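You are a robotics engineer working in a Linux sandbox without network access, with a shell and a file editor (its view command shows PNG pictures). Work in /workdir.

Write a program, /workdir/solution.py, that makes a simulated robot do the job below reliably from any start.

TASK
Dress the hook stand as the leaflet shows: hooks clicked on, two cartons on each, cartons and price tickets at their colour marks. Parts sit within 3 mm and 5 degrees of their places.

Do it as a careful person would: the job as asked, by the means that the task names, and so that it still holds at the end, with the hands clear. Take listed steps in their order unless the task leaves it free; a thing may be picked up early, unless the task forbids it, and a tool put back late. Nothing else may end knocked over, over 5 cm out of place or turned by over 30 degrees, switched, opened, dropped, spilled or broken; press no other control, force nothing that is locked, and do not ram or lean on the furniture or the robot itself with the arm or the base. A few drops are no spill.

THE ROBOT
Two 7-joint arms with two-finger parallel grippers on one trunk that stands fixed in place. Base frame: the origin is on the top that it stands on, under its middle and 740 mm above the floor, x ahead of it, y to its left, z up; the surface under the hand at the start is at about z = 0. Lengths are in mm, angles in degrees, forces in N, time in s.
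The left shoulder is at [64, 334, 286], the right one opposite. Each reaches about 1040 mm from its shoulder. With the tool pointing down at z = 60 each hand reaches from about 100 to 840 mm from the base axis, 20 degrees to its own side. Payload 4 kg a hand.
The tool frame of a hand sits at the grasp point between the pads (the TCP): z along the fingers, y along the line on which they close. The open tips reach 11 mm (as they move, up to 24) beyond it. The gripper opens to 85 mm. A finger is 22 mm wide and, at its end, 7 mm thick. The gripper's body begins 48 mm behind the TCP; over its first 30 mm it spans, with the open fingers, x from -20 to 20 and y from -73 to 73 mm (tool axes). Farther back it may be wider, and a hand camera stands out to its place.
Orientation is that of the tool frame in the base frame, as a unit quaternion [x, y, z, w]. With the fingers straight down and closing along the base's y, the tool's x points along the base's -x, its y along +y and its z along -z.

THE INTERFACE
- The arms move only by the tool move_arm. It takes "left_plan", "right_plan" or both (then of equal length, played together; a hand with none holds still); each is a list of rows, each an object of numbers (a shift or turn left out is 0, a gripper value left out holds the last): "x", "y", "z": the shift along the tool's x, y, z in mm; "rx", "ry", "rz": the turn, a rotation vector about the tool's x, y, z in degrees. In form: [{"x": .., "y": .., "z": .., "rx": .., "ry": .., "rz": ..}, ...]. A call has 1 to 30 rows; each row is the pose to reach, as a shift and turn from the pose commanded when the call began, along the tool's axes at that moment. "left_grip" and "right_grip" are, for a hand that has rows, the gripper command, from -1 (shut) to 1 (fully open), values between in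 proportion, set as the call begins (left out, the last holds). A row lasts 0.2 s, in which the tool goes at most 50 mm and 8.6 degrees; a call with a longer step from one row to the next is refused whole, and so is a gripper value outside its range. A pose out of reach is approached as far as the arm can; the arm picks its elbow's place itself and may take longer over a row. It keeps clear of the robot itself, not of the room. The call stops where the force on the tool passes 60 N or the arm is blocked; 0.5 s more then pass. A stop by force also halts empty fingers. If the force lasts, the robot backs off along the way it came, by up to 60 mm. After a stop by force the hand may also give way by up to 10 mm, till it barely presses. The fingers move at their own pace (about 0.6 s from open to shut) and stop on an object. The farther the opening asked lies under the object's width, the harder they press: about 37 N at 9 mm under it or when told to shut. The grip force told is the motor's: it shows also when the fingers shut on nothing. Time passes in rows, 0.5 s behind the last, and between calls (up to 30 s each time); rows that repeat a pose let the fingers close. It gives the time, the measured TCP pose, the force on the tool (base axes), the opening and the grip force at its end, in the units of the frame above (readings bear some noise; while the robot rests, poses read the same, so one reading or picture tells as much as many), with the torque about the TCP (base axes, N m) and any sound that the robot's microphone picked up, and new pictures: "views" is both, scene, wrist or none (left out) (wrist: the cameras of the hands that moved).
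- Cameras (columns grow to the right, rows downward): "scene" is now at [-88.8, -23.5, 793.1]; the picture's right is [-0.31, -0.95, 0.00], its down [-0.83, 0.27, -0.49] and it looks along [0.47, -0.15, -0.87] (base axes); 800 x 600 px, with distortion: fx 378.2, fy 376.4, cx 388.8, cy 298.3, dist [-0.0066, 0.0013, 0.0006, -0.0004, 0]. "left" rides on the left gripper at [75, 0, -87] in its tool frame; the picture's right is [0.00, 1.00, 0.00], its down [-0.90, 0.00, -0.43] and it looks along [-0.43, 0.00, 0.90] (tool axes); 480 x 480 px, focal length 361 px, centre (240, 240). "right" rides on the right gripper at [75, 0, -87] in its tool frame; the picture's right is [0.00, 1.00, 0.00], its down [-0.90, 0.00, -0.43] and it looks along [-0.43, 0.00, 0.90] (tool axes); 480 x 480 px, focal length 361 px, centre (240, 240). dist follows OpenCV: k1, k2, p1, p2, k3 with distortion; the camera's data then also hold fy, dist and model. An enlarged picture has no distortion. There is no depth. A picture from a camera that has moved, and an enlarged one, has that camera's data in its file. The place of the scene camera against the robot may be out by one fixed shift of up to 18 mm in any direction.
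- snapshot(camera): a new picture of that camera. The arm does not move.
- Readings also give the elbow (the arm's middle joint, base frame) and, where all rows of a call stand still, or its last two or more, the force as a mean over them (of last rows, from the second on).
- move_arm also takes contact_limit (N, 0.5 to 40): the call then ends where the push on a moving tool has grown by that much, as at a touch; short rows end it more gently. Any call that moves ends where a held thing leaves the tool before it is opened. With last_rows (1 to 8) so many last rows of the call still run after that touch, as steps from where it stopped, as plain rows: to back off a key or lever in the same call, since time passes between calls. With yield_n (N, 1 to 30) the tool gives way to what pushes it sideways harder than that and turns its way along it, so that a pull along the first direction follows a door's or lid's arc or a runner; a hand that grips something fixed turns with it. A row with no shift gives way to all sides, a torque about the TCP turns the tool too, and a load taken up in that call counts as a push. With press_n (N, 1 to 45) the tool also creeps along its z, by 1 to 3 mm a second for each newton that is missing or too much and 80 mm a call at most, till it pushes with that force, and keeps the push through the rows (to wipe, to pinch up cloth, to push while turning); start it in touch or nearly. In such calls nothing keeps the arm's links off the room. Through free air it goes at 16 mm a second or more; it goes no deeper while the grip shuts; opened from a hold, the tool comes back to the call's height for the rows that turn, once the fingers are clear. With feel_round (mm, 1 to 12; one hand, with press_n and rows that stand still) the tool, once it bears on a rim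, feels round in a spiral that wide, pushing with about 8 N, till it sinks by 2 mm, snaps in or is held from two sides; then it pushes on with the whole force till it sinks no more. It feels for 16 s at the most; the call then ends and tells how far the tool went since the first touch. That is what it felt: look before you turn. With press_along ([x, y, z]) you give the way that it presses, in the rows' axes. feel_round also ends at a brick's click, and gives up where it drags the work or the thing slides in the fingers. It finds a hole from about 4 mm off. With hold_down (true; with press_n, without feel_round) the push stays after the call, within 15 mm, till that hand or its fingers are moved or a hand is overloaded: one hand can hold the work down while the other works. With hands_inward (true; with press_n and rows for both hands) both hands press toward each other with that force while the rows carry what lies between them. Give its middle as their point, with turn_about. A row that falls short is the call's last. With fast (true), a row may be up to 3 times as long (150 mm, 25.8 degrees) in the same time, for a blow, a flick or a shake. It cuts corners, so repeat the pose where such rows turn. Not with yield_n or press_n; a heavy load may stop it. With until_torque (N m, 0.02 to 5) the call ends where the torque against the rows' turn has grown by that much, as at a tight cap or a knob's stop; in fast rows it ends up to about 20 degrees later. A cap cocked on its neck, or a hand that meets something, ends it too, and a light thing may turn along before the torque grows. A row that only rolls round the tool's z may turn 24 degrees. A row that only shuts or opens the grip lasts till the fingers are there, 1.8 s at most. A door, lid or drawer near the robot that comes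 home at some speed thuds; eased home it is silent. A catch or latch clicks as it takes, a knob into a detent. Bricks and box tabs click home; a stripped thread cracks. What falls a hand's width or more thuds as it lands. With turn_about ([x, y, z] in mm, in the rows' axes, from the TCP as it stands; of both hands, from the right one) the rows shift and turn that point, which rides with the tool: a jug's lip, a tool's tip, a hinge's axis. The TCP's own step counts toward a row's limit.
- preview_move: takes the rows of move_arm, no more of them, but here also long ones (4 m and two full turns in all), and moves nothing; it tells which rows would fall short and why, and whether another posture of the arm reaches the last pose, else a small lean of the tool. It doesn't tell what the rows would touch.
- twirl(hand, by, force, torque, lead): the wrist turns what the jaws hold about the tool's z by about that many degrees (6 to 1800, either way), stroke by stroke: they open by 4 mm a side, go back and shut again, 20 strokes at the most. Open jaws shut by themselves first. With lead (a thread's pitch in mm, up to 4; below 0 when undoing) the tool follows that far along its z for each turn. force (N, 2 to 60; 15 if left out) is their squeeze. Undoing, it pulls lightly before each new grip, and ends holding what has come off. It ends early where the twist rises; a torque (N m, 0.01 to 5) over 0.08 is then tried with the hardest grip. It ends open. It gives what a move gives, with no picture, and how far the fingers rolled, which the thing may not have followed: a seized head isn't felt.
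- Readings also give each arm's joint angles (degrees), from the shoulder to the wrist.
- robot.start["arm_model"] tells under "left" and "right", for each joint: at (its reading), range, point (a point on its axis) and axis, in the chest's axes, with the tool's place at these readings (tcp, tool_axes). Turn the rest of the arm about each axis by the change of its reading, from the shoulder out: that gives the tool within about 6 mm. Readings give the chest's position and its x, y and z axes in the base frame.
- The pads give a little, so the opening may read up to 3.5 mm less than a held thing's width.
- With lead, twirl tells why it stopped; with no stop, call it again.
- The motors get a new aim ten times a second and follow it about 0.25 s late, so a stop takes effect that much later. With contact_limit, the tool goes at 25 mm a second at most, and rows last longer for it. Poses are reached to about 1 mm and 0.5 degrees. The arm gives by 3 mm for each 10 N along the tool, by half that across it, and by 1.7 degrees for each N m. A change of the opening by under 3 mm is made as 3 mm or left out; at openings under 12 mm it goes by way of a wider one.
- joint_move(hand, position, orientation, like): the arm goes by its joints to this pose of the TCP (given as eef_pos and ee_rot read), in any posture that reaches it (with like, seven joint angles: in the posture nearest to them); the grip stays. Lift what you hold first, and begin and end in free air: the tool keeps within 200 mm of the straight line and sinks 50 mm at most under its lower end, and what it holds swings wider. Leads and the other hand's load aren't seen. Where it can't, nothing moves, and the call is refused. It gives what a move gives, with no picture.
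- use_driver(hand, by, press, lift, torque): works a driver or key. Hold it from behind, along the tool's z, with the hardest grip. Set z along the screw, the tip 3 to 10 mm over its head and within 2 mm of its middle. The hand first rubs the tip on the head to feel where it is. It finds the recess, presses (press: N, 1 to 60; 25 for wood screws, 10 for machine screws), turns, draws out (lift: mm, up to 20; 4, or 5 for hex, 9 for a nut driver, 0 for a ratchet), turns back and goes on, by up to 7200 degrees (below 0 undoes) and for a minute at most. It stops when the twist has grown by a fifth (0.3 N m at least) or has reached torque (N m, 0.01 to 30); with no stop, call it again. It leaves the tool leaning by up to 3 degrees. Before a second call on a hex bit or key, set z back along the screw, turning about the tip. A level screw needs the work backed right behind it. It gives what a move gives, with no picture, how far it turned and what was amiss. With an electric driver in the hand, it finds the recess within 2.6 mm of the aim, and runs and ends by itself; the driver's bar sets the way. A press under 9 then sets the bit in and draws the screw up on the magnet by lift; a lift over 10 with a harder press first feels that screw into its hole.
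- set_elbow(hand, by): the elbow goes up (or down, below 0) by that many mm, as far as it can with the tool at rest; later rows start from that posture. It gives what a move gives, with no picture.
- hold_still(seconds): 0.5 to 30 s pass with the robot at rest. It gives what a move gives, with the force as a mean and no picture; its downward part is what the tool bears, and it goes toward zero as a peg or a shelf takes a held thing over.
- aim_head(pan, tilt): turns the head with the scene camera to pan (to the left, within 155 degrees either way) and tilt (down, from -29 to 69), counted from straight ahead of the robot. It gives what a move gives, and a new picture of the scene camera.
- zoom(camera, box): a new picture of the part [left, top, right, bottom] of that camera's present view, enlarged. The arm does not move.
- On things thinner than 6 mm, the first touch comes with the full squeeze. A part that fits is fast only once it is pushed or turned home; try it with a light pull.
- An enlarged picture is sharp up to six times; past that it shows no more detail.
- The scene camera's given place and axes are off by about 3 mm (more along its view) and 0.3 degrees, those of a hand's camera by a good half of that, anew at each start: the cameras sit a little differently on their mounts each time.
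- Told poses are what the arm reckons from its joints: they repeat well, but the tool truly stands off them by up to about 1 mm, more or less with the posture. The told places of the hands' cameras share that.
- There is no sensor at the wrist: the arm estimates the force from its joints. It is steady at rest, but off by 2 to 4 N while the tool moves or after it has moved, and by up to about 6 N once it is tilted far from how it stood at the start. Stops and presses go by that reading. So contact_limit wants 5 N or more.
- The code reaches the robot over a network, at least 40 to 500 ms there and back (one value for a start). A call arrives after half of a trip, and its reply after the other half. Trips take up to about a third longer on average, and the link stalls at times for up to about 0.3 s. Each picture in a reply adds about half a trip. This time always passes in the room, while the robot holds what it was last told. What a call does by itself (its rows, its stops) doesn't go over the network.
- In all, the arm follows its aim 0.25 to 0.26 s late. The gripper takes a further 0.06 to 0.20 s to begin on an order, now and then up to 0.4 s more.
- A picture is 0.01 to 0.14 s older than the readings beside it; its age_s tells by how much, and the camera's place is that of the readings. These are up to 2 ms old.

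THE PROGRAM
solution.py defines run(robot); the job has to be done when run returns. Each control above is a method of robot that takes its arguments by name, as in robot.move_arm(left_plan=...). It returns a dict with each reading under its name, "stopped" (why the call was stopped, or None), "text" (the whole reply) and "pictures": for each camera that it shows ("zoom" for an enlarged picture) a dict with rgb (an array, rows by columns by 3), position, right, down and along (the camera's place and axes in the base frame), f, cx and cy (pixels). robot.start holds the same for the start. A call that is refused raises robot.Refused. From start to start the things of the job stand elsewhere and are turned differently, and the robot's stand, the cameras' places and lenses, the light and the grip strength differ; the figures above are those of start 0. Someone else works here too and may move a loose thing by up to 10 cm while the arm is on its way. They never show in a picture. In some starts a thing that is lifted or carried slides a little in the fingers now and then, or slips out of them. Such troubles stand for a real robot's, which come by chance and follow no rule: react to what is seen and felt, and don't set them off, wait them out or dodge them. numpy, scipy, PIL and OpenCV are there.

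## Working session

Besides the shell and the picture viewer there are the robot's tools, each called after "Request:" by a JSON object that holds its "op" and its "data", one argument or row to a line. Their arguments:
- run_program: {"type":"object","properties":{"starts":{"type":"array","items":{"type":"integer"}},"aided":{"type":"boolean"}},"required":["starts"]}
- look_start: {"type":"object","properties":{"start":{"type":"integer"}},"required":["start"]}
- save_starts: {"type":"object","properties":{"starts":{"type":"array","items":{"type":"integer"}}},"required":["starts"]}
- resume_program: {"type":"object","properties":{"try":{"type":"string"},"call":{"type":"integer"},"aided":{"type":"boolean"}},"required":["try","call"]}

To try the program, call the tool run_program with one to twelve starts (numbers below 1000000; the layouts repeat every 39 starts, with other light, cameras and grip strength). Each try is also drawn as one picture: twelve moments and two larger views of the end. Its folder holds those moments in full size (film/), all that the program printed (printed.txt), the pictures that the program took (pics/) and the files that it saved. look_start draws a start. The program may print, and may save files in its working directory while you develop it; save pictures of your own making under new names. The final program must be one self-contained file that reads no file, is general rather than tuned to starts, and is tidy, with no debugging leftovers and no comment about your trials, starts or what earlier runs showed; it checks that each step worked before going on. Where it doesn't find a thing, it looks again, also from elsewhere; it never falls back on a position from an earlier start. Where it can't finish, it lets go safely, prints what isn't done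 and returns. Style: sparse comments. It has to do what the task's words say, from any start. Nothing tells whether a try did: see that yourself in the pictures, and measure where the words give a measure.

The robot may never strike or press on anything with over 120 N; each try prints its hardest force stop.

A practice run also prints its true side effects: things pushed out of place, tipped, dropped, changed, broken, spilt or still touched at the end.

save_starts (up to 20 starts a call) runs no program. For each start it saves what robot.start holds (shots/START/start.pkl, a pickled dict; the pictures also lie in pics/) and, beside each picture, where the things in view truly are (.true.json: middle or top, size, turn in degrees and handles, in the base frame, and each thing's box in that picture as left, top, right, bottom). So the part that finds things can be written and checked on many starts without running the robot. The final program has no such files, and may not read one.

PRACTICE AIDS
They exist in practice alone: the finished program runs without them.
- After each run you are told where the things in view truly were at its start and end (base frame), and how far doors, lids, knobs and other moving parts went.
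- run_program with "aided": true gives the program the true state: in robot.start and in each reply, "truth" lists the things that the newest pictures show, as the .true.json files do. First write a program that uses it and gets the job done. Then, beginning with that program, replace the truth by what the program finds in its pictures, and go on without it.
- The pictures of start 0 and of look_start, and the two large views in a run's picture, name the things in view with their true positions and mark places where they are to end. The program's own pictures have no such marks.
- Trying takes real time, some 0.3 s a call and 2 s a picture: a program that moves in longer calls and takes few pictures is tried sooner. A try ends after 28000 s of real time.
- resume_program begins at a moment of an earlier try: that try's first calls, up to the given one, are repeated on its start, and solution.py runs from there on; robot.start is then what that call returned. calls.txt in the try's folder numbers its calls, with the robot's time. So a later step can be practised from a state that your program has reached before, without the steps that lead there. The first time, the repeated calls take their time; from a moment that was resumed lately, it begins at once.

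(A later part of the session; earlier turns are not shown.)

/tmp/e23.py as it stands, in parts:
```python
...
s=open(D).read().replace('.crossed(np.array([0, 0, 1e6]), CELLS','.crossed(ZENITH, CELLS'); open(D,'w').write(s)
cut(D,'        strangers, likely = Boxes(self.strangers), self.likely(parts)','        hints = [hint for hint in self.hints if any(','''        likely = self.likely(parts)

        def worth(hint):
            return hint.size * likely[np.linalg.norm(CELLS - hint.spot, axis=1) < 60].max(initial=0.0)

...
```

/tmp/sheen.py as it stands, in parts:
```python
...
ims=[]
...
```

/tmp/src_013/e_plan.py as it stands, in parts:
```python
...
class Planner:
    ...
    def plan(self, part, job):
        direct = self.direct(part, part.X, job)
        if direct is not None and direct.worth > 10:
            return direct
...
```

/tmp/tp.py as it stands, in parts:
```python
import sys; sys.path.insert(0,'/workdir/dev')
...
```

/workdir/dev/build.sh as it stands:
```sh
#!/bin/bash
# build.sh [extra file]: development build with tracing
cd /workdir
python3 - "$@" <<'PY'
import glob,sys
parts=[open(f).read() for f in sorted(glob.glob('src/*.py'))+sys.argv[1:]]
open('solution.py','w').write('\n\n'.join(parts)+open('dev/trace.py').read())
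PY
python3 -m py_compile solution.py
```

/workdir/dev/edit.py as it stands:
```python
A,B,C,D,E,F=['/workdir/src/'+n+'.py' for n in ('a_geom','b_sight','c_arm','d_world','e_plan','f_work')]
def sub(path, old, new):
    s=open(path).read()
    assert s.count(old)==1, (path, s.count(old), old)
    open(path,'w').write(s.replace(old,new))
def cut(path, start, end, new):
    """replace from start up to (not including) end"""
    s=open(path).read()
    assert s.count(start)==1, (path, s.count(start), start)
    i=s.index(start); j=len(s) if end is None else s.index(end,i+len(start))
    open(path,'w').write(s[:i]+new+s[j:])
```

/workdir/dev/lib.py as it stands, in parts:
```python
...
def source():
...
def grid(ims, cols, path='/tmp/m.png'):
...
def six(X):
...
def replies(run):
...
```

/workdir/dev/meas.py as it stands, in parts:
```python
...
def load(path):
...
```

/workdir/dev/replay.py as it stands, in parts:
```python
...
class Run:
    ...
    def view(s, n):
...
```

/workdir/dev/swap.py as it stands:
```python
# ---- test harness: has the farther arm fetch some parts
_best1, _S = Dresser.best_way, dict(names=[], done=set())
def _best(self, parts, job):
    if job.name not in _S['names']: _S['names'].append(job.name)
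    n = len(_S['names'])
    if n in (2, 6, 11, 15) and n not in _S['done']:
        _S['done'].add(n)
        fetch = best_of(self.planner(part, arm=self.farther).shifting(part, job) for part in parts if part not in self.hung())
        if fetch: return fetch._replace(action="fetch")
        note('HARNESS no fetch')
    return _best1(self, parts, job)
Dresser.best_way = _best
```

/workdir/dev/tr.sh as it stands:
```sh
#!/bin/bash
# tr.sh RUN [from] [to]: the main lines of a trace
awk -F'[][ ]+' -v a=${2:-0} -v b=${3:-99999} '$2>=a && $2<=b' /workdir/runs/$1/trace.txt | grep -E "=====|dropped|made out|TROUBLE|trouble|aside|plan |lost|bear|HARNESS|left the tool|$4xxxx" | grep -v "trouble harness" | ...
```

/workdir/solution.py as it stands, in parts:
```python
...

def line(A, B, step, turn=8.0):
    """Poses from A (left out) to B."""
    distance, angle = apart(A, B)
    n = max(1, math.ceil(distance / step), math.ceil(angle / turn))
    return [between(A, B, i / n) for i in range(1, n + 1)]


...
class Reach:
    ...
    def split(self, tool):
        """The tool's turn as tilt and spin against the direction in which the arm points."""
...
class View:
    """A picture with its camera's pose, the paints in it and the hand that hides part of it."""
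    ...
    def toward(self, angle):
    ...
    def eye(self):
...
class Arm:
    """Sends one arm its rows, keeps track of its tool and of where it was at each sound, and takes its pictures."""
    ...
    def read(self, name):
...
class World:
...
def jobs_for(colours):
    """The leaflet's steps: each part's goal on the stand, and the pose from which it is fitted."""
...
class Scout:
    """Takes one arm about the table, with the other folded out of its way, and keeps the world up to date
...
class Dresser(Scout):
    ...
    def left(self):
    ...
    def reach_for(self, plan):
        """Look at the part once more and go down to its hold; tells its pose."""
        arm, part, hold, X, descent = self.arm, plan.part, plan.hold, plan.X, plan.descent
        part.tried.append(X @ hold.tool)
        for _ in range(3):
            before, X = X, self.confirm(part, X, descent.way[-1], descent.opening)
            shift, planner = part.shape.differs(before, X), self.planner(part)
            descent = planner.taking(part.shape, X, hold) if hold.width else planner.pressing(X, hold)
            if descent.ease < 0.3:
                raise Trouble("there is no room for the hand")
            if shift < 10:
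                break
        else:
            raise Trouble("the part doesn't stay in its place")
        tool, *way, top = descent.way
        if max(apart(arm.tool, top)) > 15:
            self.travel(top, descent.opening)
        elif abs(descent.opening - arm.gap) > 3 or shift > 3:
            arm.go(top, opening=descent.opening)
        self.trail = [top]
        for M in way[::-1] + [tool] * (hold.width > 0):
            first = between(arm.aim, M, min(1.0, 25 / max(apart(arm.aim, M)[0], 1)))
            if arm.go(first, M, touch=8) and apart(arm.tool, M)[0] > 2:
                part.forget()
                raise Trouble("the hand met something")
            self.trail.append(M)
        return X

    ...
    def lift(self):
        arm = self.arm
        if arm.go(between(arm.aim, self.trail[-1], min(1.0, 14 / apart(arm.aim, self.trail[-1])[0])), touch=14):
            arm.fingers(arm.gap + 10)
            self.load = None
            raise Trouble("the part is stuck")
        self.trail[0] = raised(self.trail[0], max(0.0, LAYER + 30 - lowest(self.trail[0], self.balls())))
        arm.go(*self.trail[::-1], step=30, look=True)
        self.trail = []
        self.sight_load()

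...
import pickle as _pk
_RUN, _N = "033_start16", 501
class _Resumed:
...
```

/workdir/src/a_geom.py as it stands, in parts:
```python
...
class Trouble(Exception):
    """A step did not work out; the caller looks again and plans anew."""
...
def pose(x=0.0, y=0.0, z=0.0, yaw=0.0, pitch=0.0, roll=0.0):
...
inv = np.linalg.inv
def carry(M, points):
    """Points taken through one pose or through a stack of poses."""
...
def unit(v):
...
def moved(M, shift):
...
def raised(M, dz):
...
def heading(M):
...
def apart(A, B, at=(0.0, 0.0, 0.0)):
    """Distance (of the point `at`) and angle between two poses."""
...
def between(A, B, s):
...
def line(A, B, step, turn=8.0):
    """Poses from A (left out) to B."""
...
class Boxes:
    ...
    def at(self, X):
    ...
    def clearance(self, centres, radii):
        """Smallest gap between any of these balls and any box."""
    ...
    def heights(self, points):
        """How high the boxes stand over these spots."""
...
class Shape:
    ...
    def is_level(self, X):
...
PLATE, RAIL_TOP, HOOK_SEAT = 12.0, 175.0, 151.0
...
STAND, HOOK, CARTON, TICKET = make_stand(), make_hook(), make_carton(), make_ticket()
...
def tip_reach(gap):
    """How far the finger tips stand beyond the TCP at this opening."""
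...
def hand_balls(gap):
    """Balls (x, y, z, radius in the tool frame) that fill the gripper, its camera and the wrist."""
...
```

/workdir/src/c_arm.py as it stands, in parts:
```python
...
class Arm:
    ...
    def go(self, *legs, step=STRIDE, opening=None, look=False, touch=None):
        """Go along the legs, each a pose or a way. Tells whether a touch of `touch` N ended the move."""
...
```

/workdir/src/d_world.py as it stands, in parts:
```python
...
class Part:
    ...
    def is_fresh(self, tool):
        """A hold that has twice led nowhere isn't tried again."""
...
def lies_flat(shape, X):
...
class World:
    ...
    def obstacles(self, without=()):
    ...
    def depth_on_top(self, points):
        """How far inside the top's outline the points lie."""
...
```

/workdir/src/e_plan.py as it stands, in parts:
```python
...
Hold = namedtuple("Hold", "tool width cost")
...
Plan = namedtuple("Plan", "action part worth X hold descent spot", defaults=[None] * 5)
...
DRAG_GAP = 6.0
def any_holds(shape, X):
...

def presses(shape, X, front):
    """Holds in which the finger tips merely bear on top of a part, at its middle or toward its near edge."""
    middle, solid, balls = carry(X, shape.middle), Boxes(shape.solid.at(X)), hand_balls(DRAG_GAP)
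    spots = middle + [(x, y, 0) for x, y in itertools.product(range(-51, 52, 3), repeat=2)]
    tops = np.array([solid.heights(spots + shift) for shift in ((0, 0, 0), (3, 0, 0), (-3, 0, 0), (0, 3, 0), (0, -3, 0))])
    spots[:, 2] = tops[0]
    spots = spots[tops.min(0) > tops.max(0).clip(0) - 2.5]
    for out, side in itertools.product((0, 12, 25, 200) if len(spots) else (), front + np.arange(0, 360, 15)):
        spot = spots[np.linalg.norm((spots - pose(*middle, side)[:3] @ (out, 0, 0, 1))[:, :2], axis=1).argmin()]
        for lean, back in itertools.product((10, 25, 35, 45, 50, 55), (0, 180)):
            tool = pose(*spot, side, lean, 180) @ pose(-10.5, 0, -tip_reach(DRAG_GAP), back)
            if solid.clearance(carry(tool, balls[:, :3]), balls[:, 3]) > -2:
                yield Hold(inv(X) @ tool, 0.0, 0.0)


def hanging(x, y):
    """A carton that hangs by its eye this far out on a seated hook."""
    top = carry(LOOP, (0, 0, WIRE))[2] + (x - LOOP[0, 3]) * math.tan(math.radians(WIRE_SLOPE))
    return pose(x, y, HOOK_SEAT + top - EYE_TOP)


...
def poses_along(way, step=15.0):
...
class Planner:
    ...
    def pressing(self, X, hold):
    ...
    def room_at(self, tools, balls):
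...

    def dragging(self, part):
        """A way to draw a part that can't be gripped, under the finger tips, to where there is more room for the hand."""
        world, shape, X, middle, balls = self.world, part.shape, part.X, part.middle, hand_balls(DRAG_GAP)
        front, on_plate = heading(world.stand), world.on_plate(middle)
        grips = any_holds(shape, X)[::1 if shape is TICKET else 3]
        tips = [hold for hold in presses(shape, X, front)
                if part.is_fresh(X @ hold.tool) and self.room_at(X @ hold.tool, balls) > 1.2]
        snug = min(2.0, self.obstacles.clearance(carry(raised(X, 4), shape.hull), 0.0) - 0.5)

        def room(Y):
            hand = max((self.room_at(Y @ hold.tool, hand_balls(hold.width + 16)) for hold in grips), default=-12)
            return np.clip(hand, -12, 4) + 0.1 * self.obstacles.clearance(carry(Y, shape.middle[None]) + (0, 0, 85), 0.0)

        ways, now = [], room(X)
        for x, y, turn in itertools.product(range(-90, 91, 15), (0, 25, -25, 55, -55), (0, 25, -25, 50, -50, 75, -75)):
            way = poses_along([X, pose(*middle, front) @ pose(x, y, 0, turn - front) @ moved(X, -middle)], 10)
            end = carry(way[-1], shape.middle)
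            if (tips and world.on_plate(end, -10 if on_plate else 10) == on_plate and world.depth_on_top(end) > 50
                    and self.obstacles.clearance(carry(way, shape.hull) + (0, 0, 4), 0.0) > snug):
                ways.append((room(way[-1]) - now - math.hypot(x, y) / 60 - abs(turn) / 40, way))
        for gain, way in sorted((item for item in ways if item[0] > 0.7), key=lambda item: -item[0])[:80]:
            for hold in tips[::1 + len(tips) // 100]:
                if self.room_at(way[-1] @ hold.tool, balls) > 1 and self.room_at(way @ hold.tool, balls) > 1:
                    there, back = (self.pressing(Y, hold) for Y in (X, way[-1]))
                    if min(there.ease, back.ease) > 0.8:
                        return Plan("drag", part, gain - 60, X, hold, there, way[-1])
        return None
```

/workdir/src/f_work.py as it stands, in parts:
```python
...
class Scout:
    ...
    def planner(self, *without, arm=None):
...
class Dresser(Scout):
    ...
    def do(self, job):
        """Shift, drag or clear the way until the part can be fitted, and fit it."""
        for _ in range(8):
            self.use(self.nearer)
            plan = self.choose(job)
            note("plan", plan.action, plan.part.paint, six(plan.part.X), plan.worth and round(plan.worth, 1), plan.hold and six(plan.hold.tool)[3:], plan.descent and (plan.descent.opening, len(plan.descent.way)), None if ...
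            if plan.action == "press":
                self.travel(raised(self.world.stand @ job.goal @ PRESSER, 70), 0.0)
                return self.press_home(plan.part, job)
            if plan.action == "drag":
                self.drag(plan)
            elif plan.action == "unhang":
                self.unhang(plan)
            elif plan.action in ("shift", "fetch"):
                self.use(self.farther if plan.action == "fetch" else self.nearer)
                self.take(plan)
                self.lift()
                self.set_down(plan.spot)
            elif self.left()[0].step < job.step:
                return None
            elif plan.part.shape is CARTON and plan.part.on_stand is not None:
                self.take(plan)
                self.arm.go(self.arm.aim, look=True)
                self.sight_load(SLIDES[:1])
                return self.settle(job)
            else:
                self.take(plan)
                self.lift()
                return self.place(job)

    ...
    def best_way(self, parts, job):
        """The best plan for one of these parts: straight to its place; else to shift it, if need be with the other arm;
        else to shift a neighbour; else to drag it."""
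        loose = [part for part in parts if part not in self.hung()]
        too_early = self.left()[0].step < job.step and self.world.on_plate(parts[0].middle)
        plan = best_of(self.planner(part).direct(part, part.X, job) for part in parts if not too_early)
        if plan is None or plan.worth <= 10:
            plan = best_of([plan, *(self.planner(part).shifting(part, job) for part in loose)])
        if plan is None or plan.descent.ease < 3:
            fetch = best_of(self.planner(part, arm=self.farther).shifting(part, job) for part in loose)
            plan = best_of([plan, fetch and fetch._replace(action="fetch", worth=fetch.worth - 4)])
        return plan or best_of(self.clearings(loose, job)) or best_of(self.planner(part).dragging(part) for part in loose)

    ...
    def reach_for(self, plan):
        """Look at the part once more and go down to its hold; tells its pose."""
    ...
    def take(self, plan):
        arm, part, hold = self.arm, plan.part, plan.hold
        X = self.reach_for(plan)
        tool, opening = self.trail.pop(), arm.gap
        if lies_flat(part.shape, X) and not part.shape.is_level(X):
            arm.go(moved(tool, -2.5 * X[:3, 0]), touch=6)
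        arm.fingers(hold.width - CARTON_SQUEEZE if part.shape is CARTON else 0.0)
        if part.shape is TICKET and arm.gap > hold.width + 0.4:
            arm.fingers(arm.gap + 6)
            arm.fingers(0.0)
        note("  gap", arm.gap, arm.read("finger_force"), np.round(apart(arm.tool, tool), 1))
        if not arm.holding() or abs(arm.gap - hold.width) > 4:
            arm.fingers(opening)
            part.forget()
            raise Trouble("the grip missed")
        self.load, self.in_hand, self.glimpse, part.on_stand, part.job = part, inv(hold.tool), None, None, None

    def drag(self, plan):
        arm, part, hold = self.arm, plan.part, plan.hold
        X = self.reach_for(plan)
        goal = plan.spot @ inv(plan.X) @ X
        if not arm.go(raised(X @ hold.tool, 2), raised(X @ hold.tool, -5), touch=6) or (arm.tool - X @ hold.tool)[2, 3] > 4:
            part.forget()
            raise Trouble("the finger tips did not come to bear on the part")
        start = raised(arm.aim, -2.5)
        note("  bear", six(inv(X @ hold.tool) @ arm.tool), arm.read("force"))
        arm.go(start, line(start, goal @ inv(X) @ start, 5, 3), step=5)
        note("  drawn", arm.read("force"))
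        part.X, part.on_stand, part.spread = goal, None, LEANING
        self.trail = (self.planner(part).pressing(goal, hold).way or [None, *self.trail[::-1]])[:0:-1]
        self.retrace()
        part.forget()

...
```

```bash
cd /workdir; python3 - <<'EOF'
import sys; sys.path.insert(0,'dev')
from edit import *
sub(F,'''        X = self.reach_for(plan)
        tool, opening = self.trail.pop(), arm.gap
        if lies_flat(part.shape, X) and not part.shape.is_level(X):
            arm.go(moved(tool, -2.5 * X[:3, 0]), touch=6)
''','''        self.reach_for(plan)
        tool, opening = self.trail.pop(), arm.gap
''')
cut(E,'def presses(shape, X, front):','def hanging(','''def tips_at(spot, sides, leans):
    """Tool poses with a corner of the nearly shut finger tips at this spot."""
    return [pose(*spot, side, lean, 180) @ pose(-10.5, 0, -tip_reach(DRAG_GAP), back)
            for side, lean, back in itertools.product(sides, leans, (0, 180))]


def presses(shape, X, front):
    """Holds in which the finger tips merely bear on top of a part, at its middle or toward its near edge."""
    middle, solid, balls = carry(X, shape.middle), Boxes(shape.solid.at(X)), hand_balls(DRAG_GAP)
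    spots = middle + [(x, y, 0) for x, y in itertools.product(range(-51, 52, 3), repeat=2)]
    tops = np.array([solid.heights(spots + shift) for shift in ((0, 0, 0), (3, 0, 0), (-3, 0, 0), (0, 3, 0), (0, -3, 0))])
    spots[:, 2] = tops[0]
    spots = spots[tops.min(0) > tops.max(0).clip(0) - 2.5]
    for out, side in itertools.product((0, 12, 25, 200) if len(spots) else (), front + np.arange(0, 360, 15)):
        spot = spots[np.linalg.norm((spots - pose(*middle, side)[:3] @ (out, 0, 0, 1))[:, :2], axis=1).argmin()]
        for tool in tips_at(spot, [side], (10, 25, 35, 45, 50, 55)):
            if solid.clearance(carry(tool, balls[:, :3]), balls[:, 3]) > -2:
                yield Hold(inv(X) @ tool, 0.0, 0.0)


def pushes(shape, X, floor, way):
    """Holds in which the finger tips stand on the floor, close behind a part that is to go this way."""
    solid, balls = Boxes(shape.solid.at(X)), hand_balls(DRAG_GAP)
    for tool in tips_at((*carry(X, shape.middle)[:2], floor + 1), range(0, 360, 30), (10, 30, 50)):
        behind = (moved(tool, -distance * unit(way)) for distance in range(10, 70, 2))
        clear = (M for M in behind if solid.clearance(carry(M, balls[:, :3]), balls[:, 3]) > 2.5)
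        yield from (Hold(inv(X) @ M, 0.0, 0.0) for M in itertools.islice(clear, 1))


''')
cut(E,'    def dragging(self, part):',None,'''    def slides(self, part):
        """Ways over what the part lies on that end with more room for the hand, the best first, each with its gain."""
        world, shape, X, middle = self.world, part.shape, part.X, part.middle
        front, on_plate = heading(world.stand), world.on_plate(middle)
        grips = any_holds(shape, X)[::1 if shape is TICKET else 3]
        snug = min(2.0, self.obstacles.clearance(carry(raised(X, 4), shape.hull), 0.0) - 0.5)

        def room(Y):
            hand = max((self.room_at(Y @ hold.tool, hand_balls(hold.width + 16)) for hold in grips), default=-12)
            return np.clip(hand, -12, 4) + 0.1 * self.obstacles.clearance(carry(Y, shape.middle[None]) + (0, 0, 85), 0.0)

        ways, now = [], room(X)
        for x, y, turn in itertools.product(range(-90, 91, 15), (0, 25, -25, 55, -55), (0, 25, -25, 50, -50, 75, -75)):
            way = poses_along([X, pose(*middle, front) @ pose(x, y, 0, turn - front) @ moved(X, -middle)], 10)
            end = carry(way[-1], shape.middle)
            if (world.on_plate(end, -10 if on_plate else 10) == on_plate and world.depth_on_top(end) > 50
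                    and self.obstacles.clearance(carry(way, shape.hull) + (0, 0, 4), 0.0) > snug):
                ways.append((room(way[-1]) - now - math.hypot(x, y) / 60 - abs(turn) / 40, way))
        return sorted((item for item in ways if item[0] > 0.7), key=lambda item: -item[0])

    def sliding(self, part):
        """A plan to push a part that can't be gripped, or else to drag it under the finger tips."""
        shape, X, balls, slides = part.shape, part.X, hand_balls(DRAG_GAP), self.slides(part)
        floor = PLATE * self.world.on_plate(part.middle)

        def usable(tips):
            return [hold for hold in tips if part.is_fresh(X @ hold.tool) and self.room_at(X @ hold.tool, balls) > 1.2]

        def options():
            for gain, way in [(gain, way) for gain, way in slides if apart(X, way[-1])[1] < 1][:15]:
                yield "push", gain, way, usable(pushes(shape, X, floor, (way[-1] - X)[:3, 3]))
            on_top = usable(presses(shape, X, heading(self.world.stand)))
            for gain, way in slides[:80]:
                yield "drag", gain, way, on_top[::1 + len(on_top) // 100]

        for action, gain, way, tips in options():
            for hold in tips:
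                if self.room_at(way[-1] @ hold.tool, balls) > 1 and self.room_at(way @ hold.tool, balls) > 1:
                    there, back = (self.pressing(Y, hold) for Y in (X, way[-1]))
                    if min(there.ease, back.ease) > 0.8:
                        return Plan(action, part, gain - 60, X, hold, there, way[-1])
        return None
''')
sub(F,'''            if plan.action == "drag":
                self.drag(plan)''','''            if plan.action in ("push", "drag"):
                self.slide(plan)''')
sub(F,'self.planner(part).dragging(part)','self.planner(part).sliding(part)')
sub(F,'else to shift a neighbour; else to drag it.','else to shift a neighbour; else to slide it.')
sub(F,'"""Shift, drag or clear the way','"""Shift, slide or clear the way')
sub(F,'    def drag(self, plan):','    def slide(self, plan):')
sub(F,'''            raise Trouble("the finger tips did not come to bear on the part")
        start = raised(arm.aim, -2.5)''','''            raise Trouble("the finger tips did not come to bear")
        start = raised(arm.aim, -2.5 if plan.action == "drag" else 0.4)''')
sub(F,'''        arm.go(start, line(start, goal @ inv(X) @ start, 5, 3), step=5)
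''','''        if arm.go(start, line(start, goal @ inv(X) @ start, 5, 3), step=5, touch=20 if plan.action == "drag" else 10):
            goal = arm.tool @ inv(hold.tool)
            arm.go(between(arm.aim, start, min(1.0, 4 / apart(arm.aim, start)[0])))
''')
EOF
grep -n "dragging\|drag" dev/cover.py dev/swap.py dev/drop.py dev/at_stand.py | head; cat dev/cover.py | head -70
```

```text
"""cover.py SEED N RUN...: drops parts at random in replayed worlds and follows the planner until it fits them."""
import sys,time,types; sys.path.insert(0,'/workdir/dev')
from replay import *
import warnings; warnings.simplefilter('ignore')
def dresser(W):
    d=Dresser.__new__(Dresser); d.world=W; d.arm=d.nearer=types.SimpleNamespace(reach=W.reach); d.farther=types.SimpleNamespace(reach=W.reach2); d.load=None; d.jobs=jobs_for(W.colours); d.hunt=lambda *a:None
    for p in W.known():
        if p.on_stand is not None and p is not W.load:
            p.job=min((j for j in d.jobs if j.shape is p.shape),key=lambda j:apart(j.goal,p.on_stand)[0])
    return d
def case(r,seed):
    g=np.random.default_rng(seed)
    ns=sorted(r.snap); held=[n for a,n in zip(ns,ns[1:]) if any(p[3] for p in r.snap[n]['parts']) and not any(p[3] for p in r.snap[a]['parts'])]
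    n=int(g.choice(held)); W=r.world(n); d=dresser(W); p=W.load
    job=[j for j in d.left() if j.shape is p.shape and j.paint==p.paint]
    if not job: return None
    if os.environ.get('ONLY') and SH[os.environ['ONLY']] is not p.shape: return None
    job=job[0]; a=p.middle*(1,1,0); b=(W.stand@job.near)[:3,3]*(1,1,0)
    obst=W.obstacles([p])
    for _ in range(200):
        xy=a+(b-a)*np.clip(g.uniform(-.3,1.1),0,1)+g.normal(0,45,3)*(1,1,0)
        yaw=g.uniform(-180,180)
        if os.environ.get('NEAR'):
            x={HOOK:g.normal(20,55),CARTON:g.uniform(25,150),TICKET:g.normal(110,45)}[p.shape]
            xy=carry(W.stand,(x,job.goal[1,3]+g.normal(0,30),0))*(1,1,0)
            if p.shape is CARTON and g.random()<.5: yaw=heading(W.stand)+g.normal(0,8)
        rests=[x for x in p.shape.rests if not (p.shape is TICKET and x[2,2]>.9)]
        if p.shape is HOOK: rests=[rests[i] for i in (0,0,0,1,2,3,4,4)]
        if p.shape is CARTON: rests=[rests[i] for i in (0,0,1,1,1,2)]
        X=pose(*xy,yaw)@rests[g.integers(len(rests))]
        if W.on_plate(carry(X,p.shape.middle)): X=raised(X,PLATE)
        if W.depth_on_top(xy)>25 and obst.clearance(carry(X,p.shape.hull),0.)>-0.3 and obst.clearance(carry(X,p.shape.inner),0.)>0: break
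    else: return None
    p.X=X; p.on_stand=None; p.job=None; W.load=None
    for q in W.parts:
        if q is not p and q.shape is p.shape and q.paint==p.paint and q.job is None: q.paint='none'
    return n,W,d,p,job
def follow(W,d,p,job):
    acts=[]
    for _ in range(9):
        try: plan=d.choose(job)
        except Trouble as t: return acts+['FAIL '+str(t)]
        acts.append(plan.action+('' if plan.part is p else '*')+f'{plan.worth:.0f}')
        q=plan.part
        if plan.action=='fit': return acts
        if plan.action=='unhang': q.X=q.on_stand=q.job=None; q.paint='none'
        else:
            q.X=plan.spot
            if q.shape is HOOK and q.X[2,2]<-.999: q.X=level(q.X,0)@pose(30)@HOOK.rests[4]
    return acts+['FAIL loop']
if __name__=='__main__':
    seed,N=int(sys.argv[1]),int(sys.argv[2]); runs={k:Run(k) for k in sys.argv[3:]}
    for s in range(seed,seed+N):
        k=list(runs)[s%len(runs)]; c=case(runs[k],s)
        if not c: continue
        n,W,d,p,job=c; X=p.X; t=time.process_time(); acts=follow(W,d,p,job)
        print(s,k,n,job.name,six(inv(W.stand)@X),'edge',round(W.depth_on_top(X[:3,3])),acts,round(time.process_time()-t),flush=True)
```

```bash
cd /workdir; python3 - <<'EOF'
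import sys; sys.path.insert(0,'dev')
from edit import *
sub(A,'''def line(A, B, step''','''def toward(A, B, distance):
    return between(A, B, distance / max(apart(A, B)[0], distance))


def line(A, B, step''')
sub(F,'between(arm.aim, start, min(1.0, 4 / apart(arm.aim, start)[0]))','toward(arm.aim, start, 4)')
sub(F,'''            first = between(arm.aim, M, min(1.0, 25 / max(apart(arm.aim, M)[0], 1)))
            if arm.go(first, M, touch=8) and''','''            if arm.go(toward(arm.aim, M, 25), M, touch=8) and''')
sub(F,'between(arm.aim, self.trail[-1], min(1.0, 14 / apart(arm.aim, self.trail[-1])[0]))','toward(arm.aim, self.trail[-1], 14)')
EOF
cat > dev/transplant.py <<'EOF'
# ---- test harness: the state after call N of an earlier run (made by its own code) is handed to the present code
import pickle as _pk, types as _ty
_RUN, _N = "__RUN__", __N__
def _old_state(robot):
    log = []
    with open(f'/workdir/runs/{_RUN}/replies.pkl', 'rb') as f:
        while sum('refused' not in r for _, _, r in log) <= _N:
            name, args, r = _pk.load(f)
            for p in (r.get('pictures') or {}).values(): p['rgb'] = cv2.imdecode(p['rgb'], 1)
            log.append((name, args, r))
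    G = dict(note=lambda *a: None, six=six, __name__='old', print=lambda *a: None)
    exec(open(f'/workdir/runs/{_RUN}/solution.py').read().split('# ---- development only')[0], G)
    D = []
    class R:
        Refused, start, i = robot.Refused, log[0][2], 0
        def __getattr__(s, name):
            def call(**a):
                s.i += 1
                if s.i >= len(log): raise KeyboardInterrupt
                if 'refused' in log[s.i][2]: raise s.Refused(log[s.i][2]['refused'])
                return log[s.i][2]
            return call
    init = G['Scout'].__init__
    def hook(s, r): D.append(s); init(s, r)
    G['Scout'].__init__ = hook; G['Dresser'].stand_clear = lambda s: None
    try: G['run'](R())
    except KeyboardInterrupt: pass
    d = D[0]; view = lambda v, a: v and (next(r['pictures'][a.side] for _, _, r in log[::-1] if a.side in (r.get('pictures') or {})), v.camera, v.balance, v.hand)
    return dict(start=log[0][2], arms=[{**{k: v for k, v in a.__dict__.items() if k not in ('robot', 'reach', 'view')}, 'view': view(a.view, a)} for a in (d.nearer, d.farther)],
                at=int(d.arm is d.farther), world={k: v for k, v in d.world.__dict__.items() if k not in ('parts', 'hints', 'robot', 'own_base')}, came_from=d.came_from,
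                parts=[{**{k: v for k, v in p.__dict__.items() if k != 'shape'}, 'job': p.job and p.job.name} for p in d.world.parts])
def _transplant(self, robot):
    import os
    path = f'/workdir/runs/{_RUN}/state_{_N}.pkl'
    S = _pk.load(open(path, 'rb')) if os.path.exists(path) else _old_state(robot)
    if not os.path.exists(path): _pk.dump(S, open(path, 'wb'))
    arms = []
    for d in S['arms']:
        a = Arm(_ty.SimpleNamespace(start=S['start']), d['side']); a.__dict__.update(d); a.robot = robot; a.view = d['view'] and View(*d['view']); arms.append(a)
    self.nearer, self.farther = arms; self.arm = arms[S['at']]
    self.world = World(S['world']['stand'], *S['world']['shoulders']); self.world.__dict__.update(S['world'])
    jobs = jobs_for(self.world.colours); globals()['jobs_for'] = lambda c: jobs
    for p, d in zip(self.world.parts, S['parts']):
        p.__dict__.update(d); p.job = next((j for j in jobs if j.name == d['job']), None); p.tried = []
    self.load, self.in_hand, self.came_from = None, np.eye(4), S['came_from']
    self.survey = lambda: None
    fold = self.farther.fold
    def once(M): self.farther.fold = fold
    self.farther.fold = once
Scout.__init__ = _transplant
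EOF
cat > /tmp/t1.py <<'EOF'
import sys,types; sys.path.insert(0,'/workdir/dev')
import lib; from lib import *
import warnings; warnings.simplefilter('ignore')
G=dict(note=lambda *a:None,six=six,__name__='new'); exec(source(),G)
exec(open('/workdir/dev/transplant.py').read().replace('__RUN__','033_start16').replace('__N__','501'),G)
class Rf(Exception): pass
d=G['Dresser'](types.SimpleNamespace(Refused=Rf)); d.jobs=G['jobs_for'](0)
print([j.name for j in d.left()])
p=[p for p in d.world.parts if p.paint=='blue' and p.shape is G['TICKET']][0]
import time; t=time.time()
pl=d.planner(p).sliding(p); print(pl.action,six(p.X),six(pl.spot),six(p.X@pl.hold.tool),pl.worth,time.time()-t)
EOF
OMP_NUM_THREADS=1 python3 /tmp/t1.py
```

```text
['blue ticket', 'yellow ticket']
push [105.4, 117.2, 8.6, 118.4, -77.4, 148.8] [135.4, 142.2, 8.6, 118.4, -77.4, 148.8] [65.1, 109.1, 26.9, -60.0, 10.0, 180.0] -57.1206637295222 6.35802435874939
```

```bash
cd /workdir; cat > dev/buildt.sh <<'EOF'
#!/bin/bash
# buildt.sh RUN N [extra.py]: development build that takes over the state after call N of RUN
cd /workdir; sed -e "s/__RUN__/$1/; s/__N__/$2/" dev/transplant.py > /tmp/tp.py; dev/build.sh /tmp/tp.py $3; sed -i "s/s.n > 1200/s.n > ${CAP:-150}/" solution.py
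EOF
chmod +x dev/buildt.sh; CAP=110 dev/buildt.sh 033_start16 501
```

```text
(no output)
```

Request:
{"op": "resume_program", "data": {
  "try": "033_start16",
  "call": 501,
  "aided": true
}}

```text
start 16: the program ran to its end; ended at 1460 s after 111 calls; force stops 0; side effects: ticket buds is still touched; picture: runs/035_start16/film.png
truly, at the start (base frame, mm): plaster carton middle [384.0, -493.0, 49.0], turned -166.0 degrees; plaster carton middle [116.0, 232.0, 49.0], turned -80.0 degrees; plaster ticket middle [118.0, 83.0, 27.0], turned 110.0 degrees; floss carton middle [294.0, 225.0, 49.0], turned 55.0 degrees; floss carton middle [342.0, -629.0, 49.0], turned 31.0 degrees; floss ticket middle [186.0, 108.0, 27.0], turned 110.0 degrees; bud carton middle [410.0, -558.0, 49.0], turned -91.0 degrees; bud carton middle [255.0, 120.0, 49.0], turned 87.0 degrees; bud ticket middle [85.0, 71.0, 27.0], turned 110.0 degrees; hair tie carton middle [386.0, 264.0, 49.0], turned -41.0 degrees; hair tie carton middle [245.0, -532.0, 49.0], turned -19.0 degrees; hair tie ticket middle [152.0, 96.0, 27.0], turned 110.0 degrees; loop hook middle [369.0, -435.0, 11.0], turned 90.0 degrees; loop hook middle [258.0, -461.0, 11.0], turned 91.0 degrees; loop hook middle [86.0, -482.0, 11.0], turned 126.0 degrees; loop hook middle [347.0, 99.0, 11.0], turned 125.0 degrees
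truly, at the end (base frame, mm): plaster carton middle [260.0, -329.0, 119.0], turned -90.0 degrees; bud ticket middle [152.0, 131.0, 6.0], turned 132.0 degrees; loop hook middle [244.0, -329.0, 165.0], turned 90.0 degrees; ticket holder middle [158.0, 68.0, 8.0], turned 99.0 degrees; hook stand middle [255.0, -200.0, 90.0], turned 90.0 degrees
~~~~~~~^^^^^^^^^
  File "solution.py", line 877, in fingers
    self.go(self.aim, opening=opening)
    ~~~~~~~^^^^^^^^^^^^^^^^^^^^^^^^^^^
  File "solution.py", line 855, in go
    return any(self.send(chunk, opening, look and chunk is chunks[-1], touch) for chunk in chunks)
  File "solution.py", line 855, in <genexpr>
    return any(self.send(chunk, opening, look and chunk is chunks[-1], touch) for chunk in chunks)
               ~~~~~~~~~^^^^^^^^^^^^^^^^^^^^^^^^^^^^^^^^^^^^^^^^^^^^^^^^^^^^^
  File "solution.py", line 839, in send
    self.call("move_arm", views="wrist" if look else "none", **order)
    ~~~~~~~~~^^^^^^^^^^^^^^^^^^^^^^^^^^^^^^^^^^^^^^^^^^^^^^^^^^^^^^^^
  File "solution.py", line 789, in call
    self.take_in(getattr(self.robot, control)(**arguments))
                 ~~~~~~~~~~~~~~~~~~~~~~~~~~~~^^^^^^^^^^^^^
  File "solution.py", line 2624, in call
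    if s.n > 110 or _time.process_time() > 1000: raise RuntimeError('dev cap')
                                                 ^^^^^^^^^^^^^^^^^^^^^^^^^^^^^
RuntimeError: dev cap

During handling of the above exception, another exception occurred:

Traceback (most recent call last):
  File "solution.py", line 2644, in run
    _run(_Tap(robot))
    ~~~~^^^^^^^^^^^^^
  File "solution.py", line 2553, in run
    dresser.stand_clear()
    ~~~~~~~~~~~~~~~~~~~^^
  File "solution.py", line 2005, in stand_clear
    self.retrace()
    ~~~~~~~~~~~~^^
  File "solution.py", line 2133, in retrace
    self.arm.go(self.trail[-1], step=15)
    ~~~~~~~~~~~^^^^^^^^^^^^^^^^^^^^^^^^^
  File "solution.py", line 855, in go
    return any(self.send(chunk, opening, look and chunk is chunks[-1], touch) for chunk in chunks)
  File "solution.py", line 855, in <genexpr>
    return any(self.send(chunk, opening, look and chunk is chunks[-1], touch) for chunk in chunks)
               ~~~~~~~~~^^^^^^^^^^^^^^^^^^^^^^^^^^^^^^^^^^^^^^^^^^^^^^^^^^^^^
  File "solution.py", line 839, in send
    self.call("move_arm", views="wrist" if look else "none", **order)
    ~~~~~~~~~^^^^^^^^^^^^^^^^^^^^^^^^^^^^^^^^^^^^^^^^^^^^^^^^^^^^^^^^
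  File "solution.py", line 789, in call
    self.take_in(getattr(self.robot, control)(**arguments))
                 ~~~~~~~~~~~~~~~~~~~~~~~~~~~~^^^^^^^^^^^^^
  File "solution.py", line 2624, in call
    if s.n > 110 or _time.process_time() > 1000: raise RuntimeError('dev cap')
                                                 ^^^^^^^^^^^^^^^^^^^^^^^^^^^^^
RuntimeError: dev cap

calls 111 clock 1460.2 cpu 47
```

```bash
cd /workdir; dev/tr.sh 035_start16 0 600 "drawn|gap|!|  part|" | grep -v =====; cat > /tmp/pics.py <<'EOF'
import sys; sys.path.insert(0,'/workdir/dev')
from lib import *
L=replies(sys.argv[1]); ims=[]
for n in map(int,sys.argv[2:]):
    k=0
    for name,a,r in L[1:]:
        k+='refused' not in r
        if k>n: break
        if r.get('pictures'): p=list(r['pictures'].values())[0]; m=k
    im=p['rgb'][::-1,::-1].copy(); cv2.putText(im,str(m),(5,20),0,.7,(255,255,255),2); ims.append(im)
grid(ims,4)
EOF
```

```text
[  0    0.0] plan shift blue [105.4, 117.2, 8.6, 118.4, -77.4, 148.8] -21.6 [140.0, 0.0, -90.0] (60, 2) [321.0, -580.0, 1.5, -180.0, -90.0, 0.0]
[  2 1169.5]   part [106.2, 116.8, 8.4, 112.1, -79.1, 155.0] [ 0.94 87.    0.83] 1.4
[  3 1175.9]   ! the force on the tool changed by as much as was asked; the commanded pose now lies on the row's line, as far along as t []
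[  3 1175.9] TROUBLE the hand met something
[ 13 1198.9]   made out 176 blue [106.1, 117.6, 9.9, 110.5, -75.8, 156.8]
[ 13 1198.9] plan shift blue [106.1, 117.6, 9.9, 110.5, -75.8, 156.8] -19.6 [-60.0, 0.0, 90.0] (60, 2) [321.0, 100.0, 1.5, -180.0, -90.0, 0.0]
[ 15 1207.7]   part [107.2, 116.9, 9.5, 110.4, -76.4, 156.8] [ 1.   84.    0.85] 1.4
[ 17 1215.6]   gap 0.0 21.6 [2.  0.1]
[ 18 1217.3] TROUBLE the grip missed
[ 28 1238.2]   made out 176 yellow [150.2, 83.2, 8.1, -157.3, -13.1, -0.7]
[ 28 1238.2] plan fit yellow [150.2, 83.2, 8.1, -157.3, -13.1, -0.7] 24.0 [0.0, 30.0, 180.0] (72, 2) None
[ 30 1243.2]   part [150.0, 82.8, 7.6, -157.1, -13.5, 0.1] [ 1. 56.  1.] 1.0
[ 32 1250.1]   gap 49.9 26.8 [1.2 0.2]
[ 47 1280.8]   made out 176 blue [103.3, 103.5, 10.2, 122.6, -77.2, 146.0]
[ 47 1280.8] plan push blue [103.3, 103.5, 10.2, 122.6, -77.2, 146.0] -55.9 [129.1, 52.0, -58.0] (6.0, 2) [163.3, 128.5, 10.2, 122.6, -77.2, 146.0]
[ 51 1301.2]   part [104.0, 104.3, 9.4, 109.4, -76.2, 158.7] [ 0.96 81.    0.84] 3.3
[ 53 1309.0]   ! the force on the tool changed by as much as was asked; the commanded pose now lies on the row's line, as far along as t []
[ 53 1309.0]   bear [-1.2, -0.5, 1.7, 0.1, 0.1, -0.1] [-0.7 -0.8  1. ]
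[ 54 1313.1]   drawn [-3.1 -0.3 -0.3]
[ 69 1345.6]   made out 176 blue [141.0, 113.5, 8.0, 106.6, -79.2, 117.7]
[ 69 1345.6] plan shift blue [141.0, 113.5, 8.0, 106.6, -79.2, 117.7] -20.9 [180.0, 80.0, -0.0] (72, 2) [359.0, 100.0, 1.5, 0.0, -90.0, 0.0]
[ 73 1358.5]   part [141.1, 113.9, 7.0, 95.7, -78.6, 127.3] [ 0.92 64.    0.86] 2.6
[ 73 1358.5] TROUBLE there is no room for the hand
[ 74 1360.7] plan shift blue [141.1, 113.9, 7.0, 95.7, -78.6, 127.3] -21.4 [180.0, 75.0, -0.0] (72, 2) [359.0, 100.0, 1.5, 0.0, -90.0, 0.0]
[ 76 1363.5]   part [141.3, 113.9, 6.6, 92.0, -79.2, 131.1] [ 0.95 63.    0.87] 1.0
[ 76 1363.5] TROUBLE there is no room for the hand
[ 77 1365.8] plan drag blue [141.3, 113.9, 6.6, 92.0, -79.2, 131.1] -54.6 [85.7, -15.7, -79.6] (6.0, 2) [141.3, 138.9, 6.6, 92.0, -79.2, 131.1]
[ 82 1389.0]   part [140.2, 113.5, 6.1, 95.4, -79.6, 128.0] [ 1.   64.    0.87] 1.4
[ 83 1395.1]   ! the force on the tool changed by as much as was asked; the commanded pose now lies on the row's line, as far along as t []
[ 83 1395.1]   bear [-0.4, -0.4, 0.1, 0.3, 0.0, -0.4] [-2.1 -0.1  1.7]
[ 84 1397.7]   drawn [-1.2  0.   1.2]
[105 1441.8]   made out 176 blue [168.3, 140.9, 4.6, 105.4, -78.6, -60.8]
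[105 1441.8] plan shift blue [168.3, 140.9, 4.6, 105.4, -78.6, -60.8] -20.3 [0.0, 80.0, 180.0] (72, 2) [359.0, 100.0, 1.5, 0.0, -90.0, 0.0]
[109 1452.5]   part [167.6, 140.0, 3.5, 109.9, -79.3, -65.8] [ 1.   66.    0.88] 2.3
[111 1460.2]   gap 0.0 17.2 [6.4 0.3]
```

```bash
cd /workdir; grep -l "ticket holder" -r shots runs/035_start16 --include=*.json | head -3; python3 - <<'EOF'
import sys; sys.path.insert(0,'/workdir/dev')
from lib import *
L=replies('035_start16')
for name,a,r in L[::-1]:
    t=[x for x in r.get('truth') or [] if 'holder' in str(x)]
    if t: print(t); break
for i,(name,a,r) in enumerate(L):
    t=[x for x in r.get('truth') or [] if 'holder' in x['name'] or 'bud ticket' in x['name']] if r.get('pictures') else []
    if t and i in (2,13,15,30,47,51,56,69,73,82,105,109): print(i,[(x['name'][:6],x.get('middle'),x.get('turn')) for x in t])
EOF
python3 /tmp/pics.py 035_start16 2 15 47 51 69 73 105 109
```

```text
[{'name': 'ticket holder', 'centre': [158.0, 68.0, 8.0], 'size': [72.0, 140.0, 16.0], 'yaw': 99.0, 'tilt': 0, 'foot_top_z': [0.0, 16.0]}]
2 [('bud ti', None, None), ('ticket', None, None)]
13 [('bud ti', None, None), ('ticket', None, None)]
15 [('bud ti', None, None), ('ticket', None, None)]
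30 [('bud ti', None, None), ('ticket', None, None)]
47 [('bud ti', None, None), ('ticket', None, None)]
51 [('bud ti', None, None), ('ticket', None, None)]
73 [('bud ti', None, None), ('ticket', None, None)]
109 [('bud ti', None, None), ('ticket', None, None)]
```

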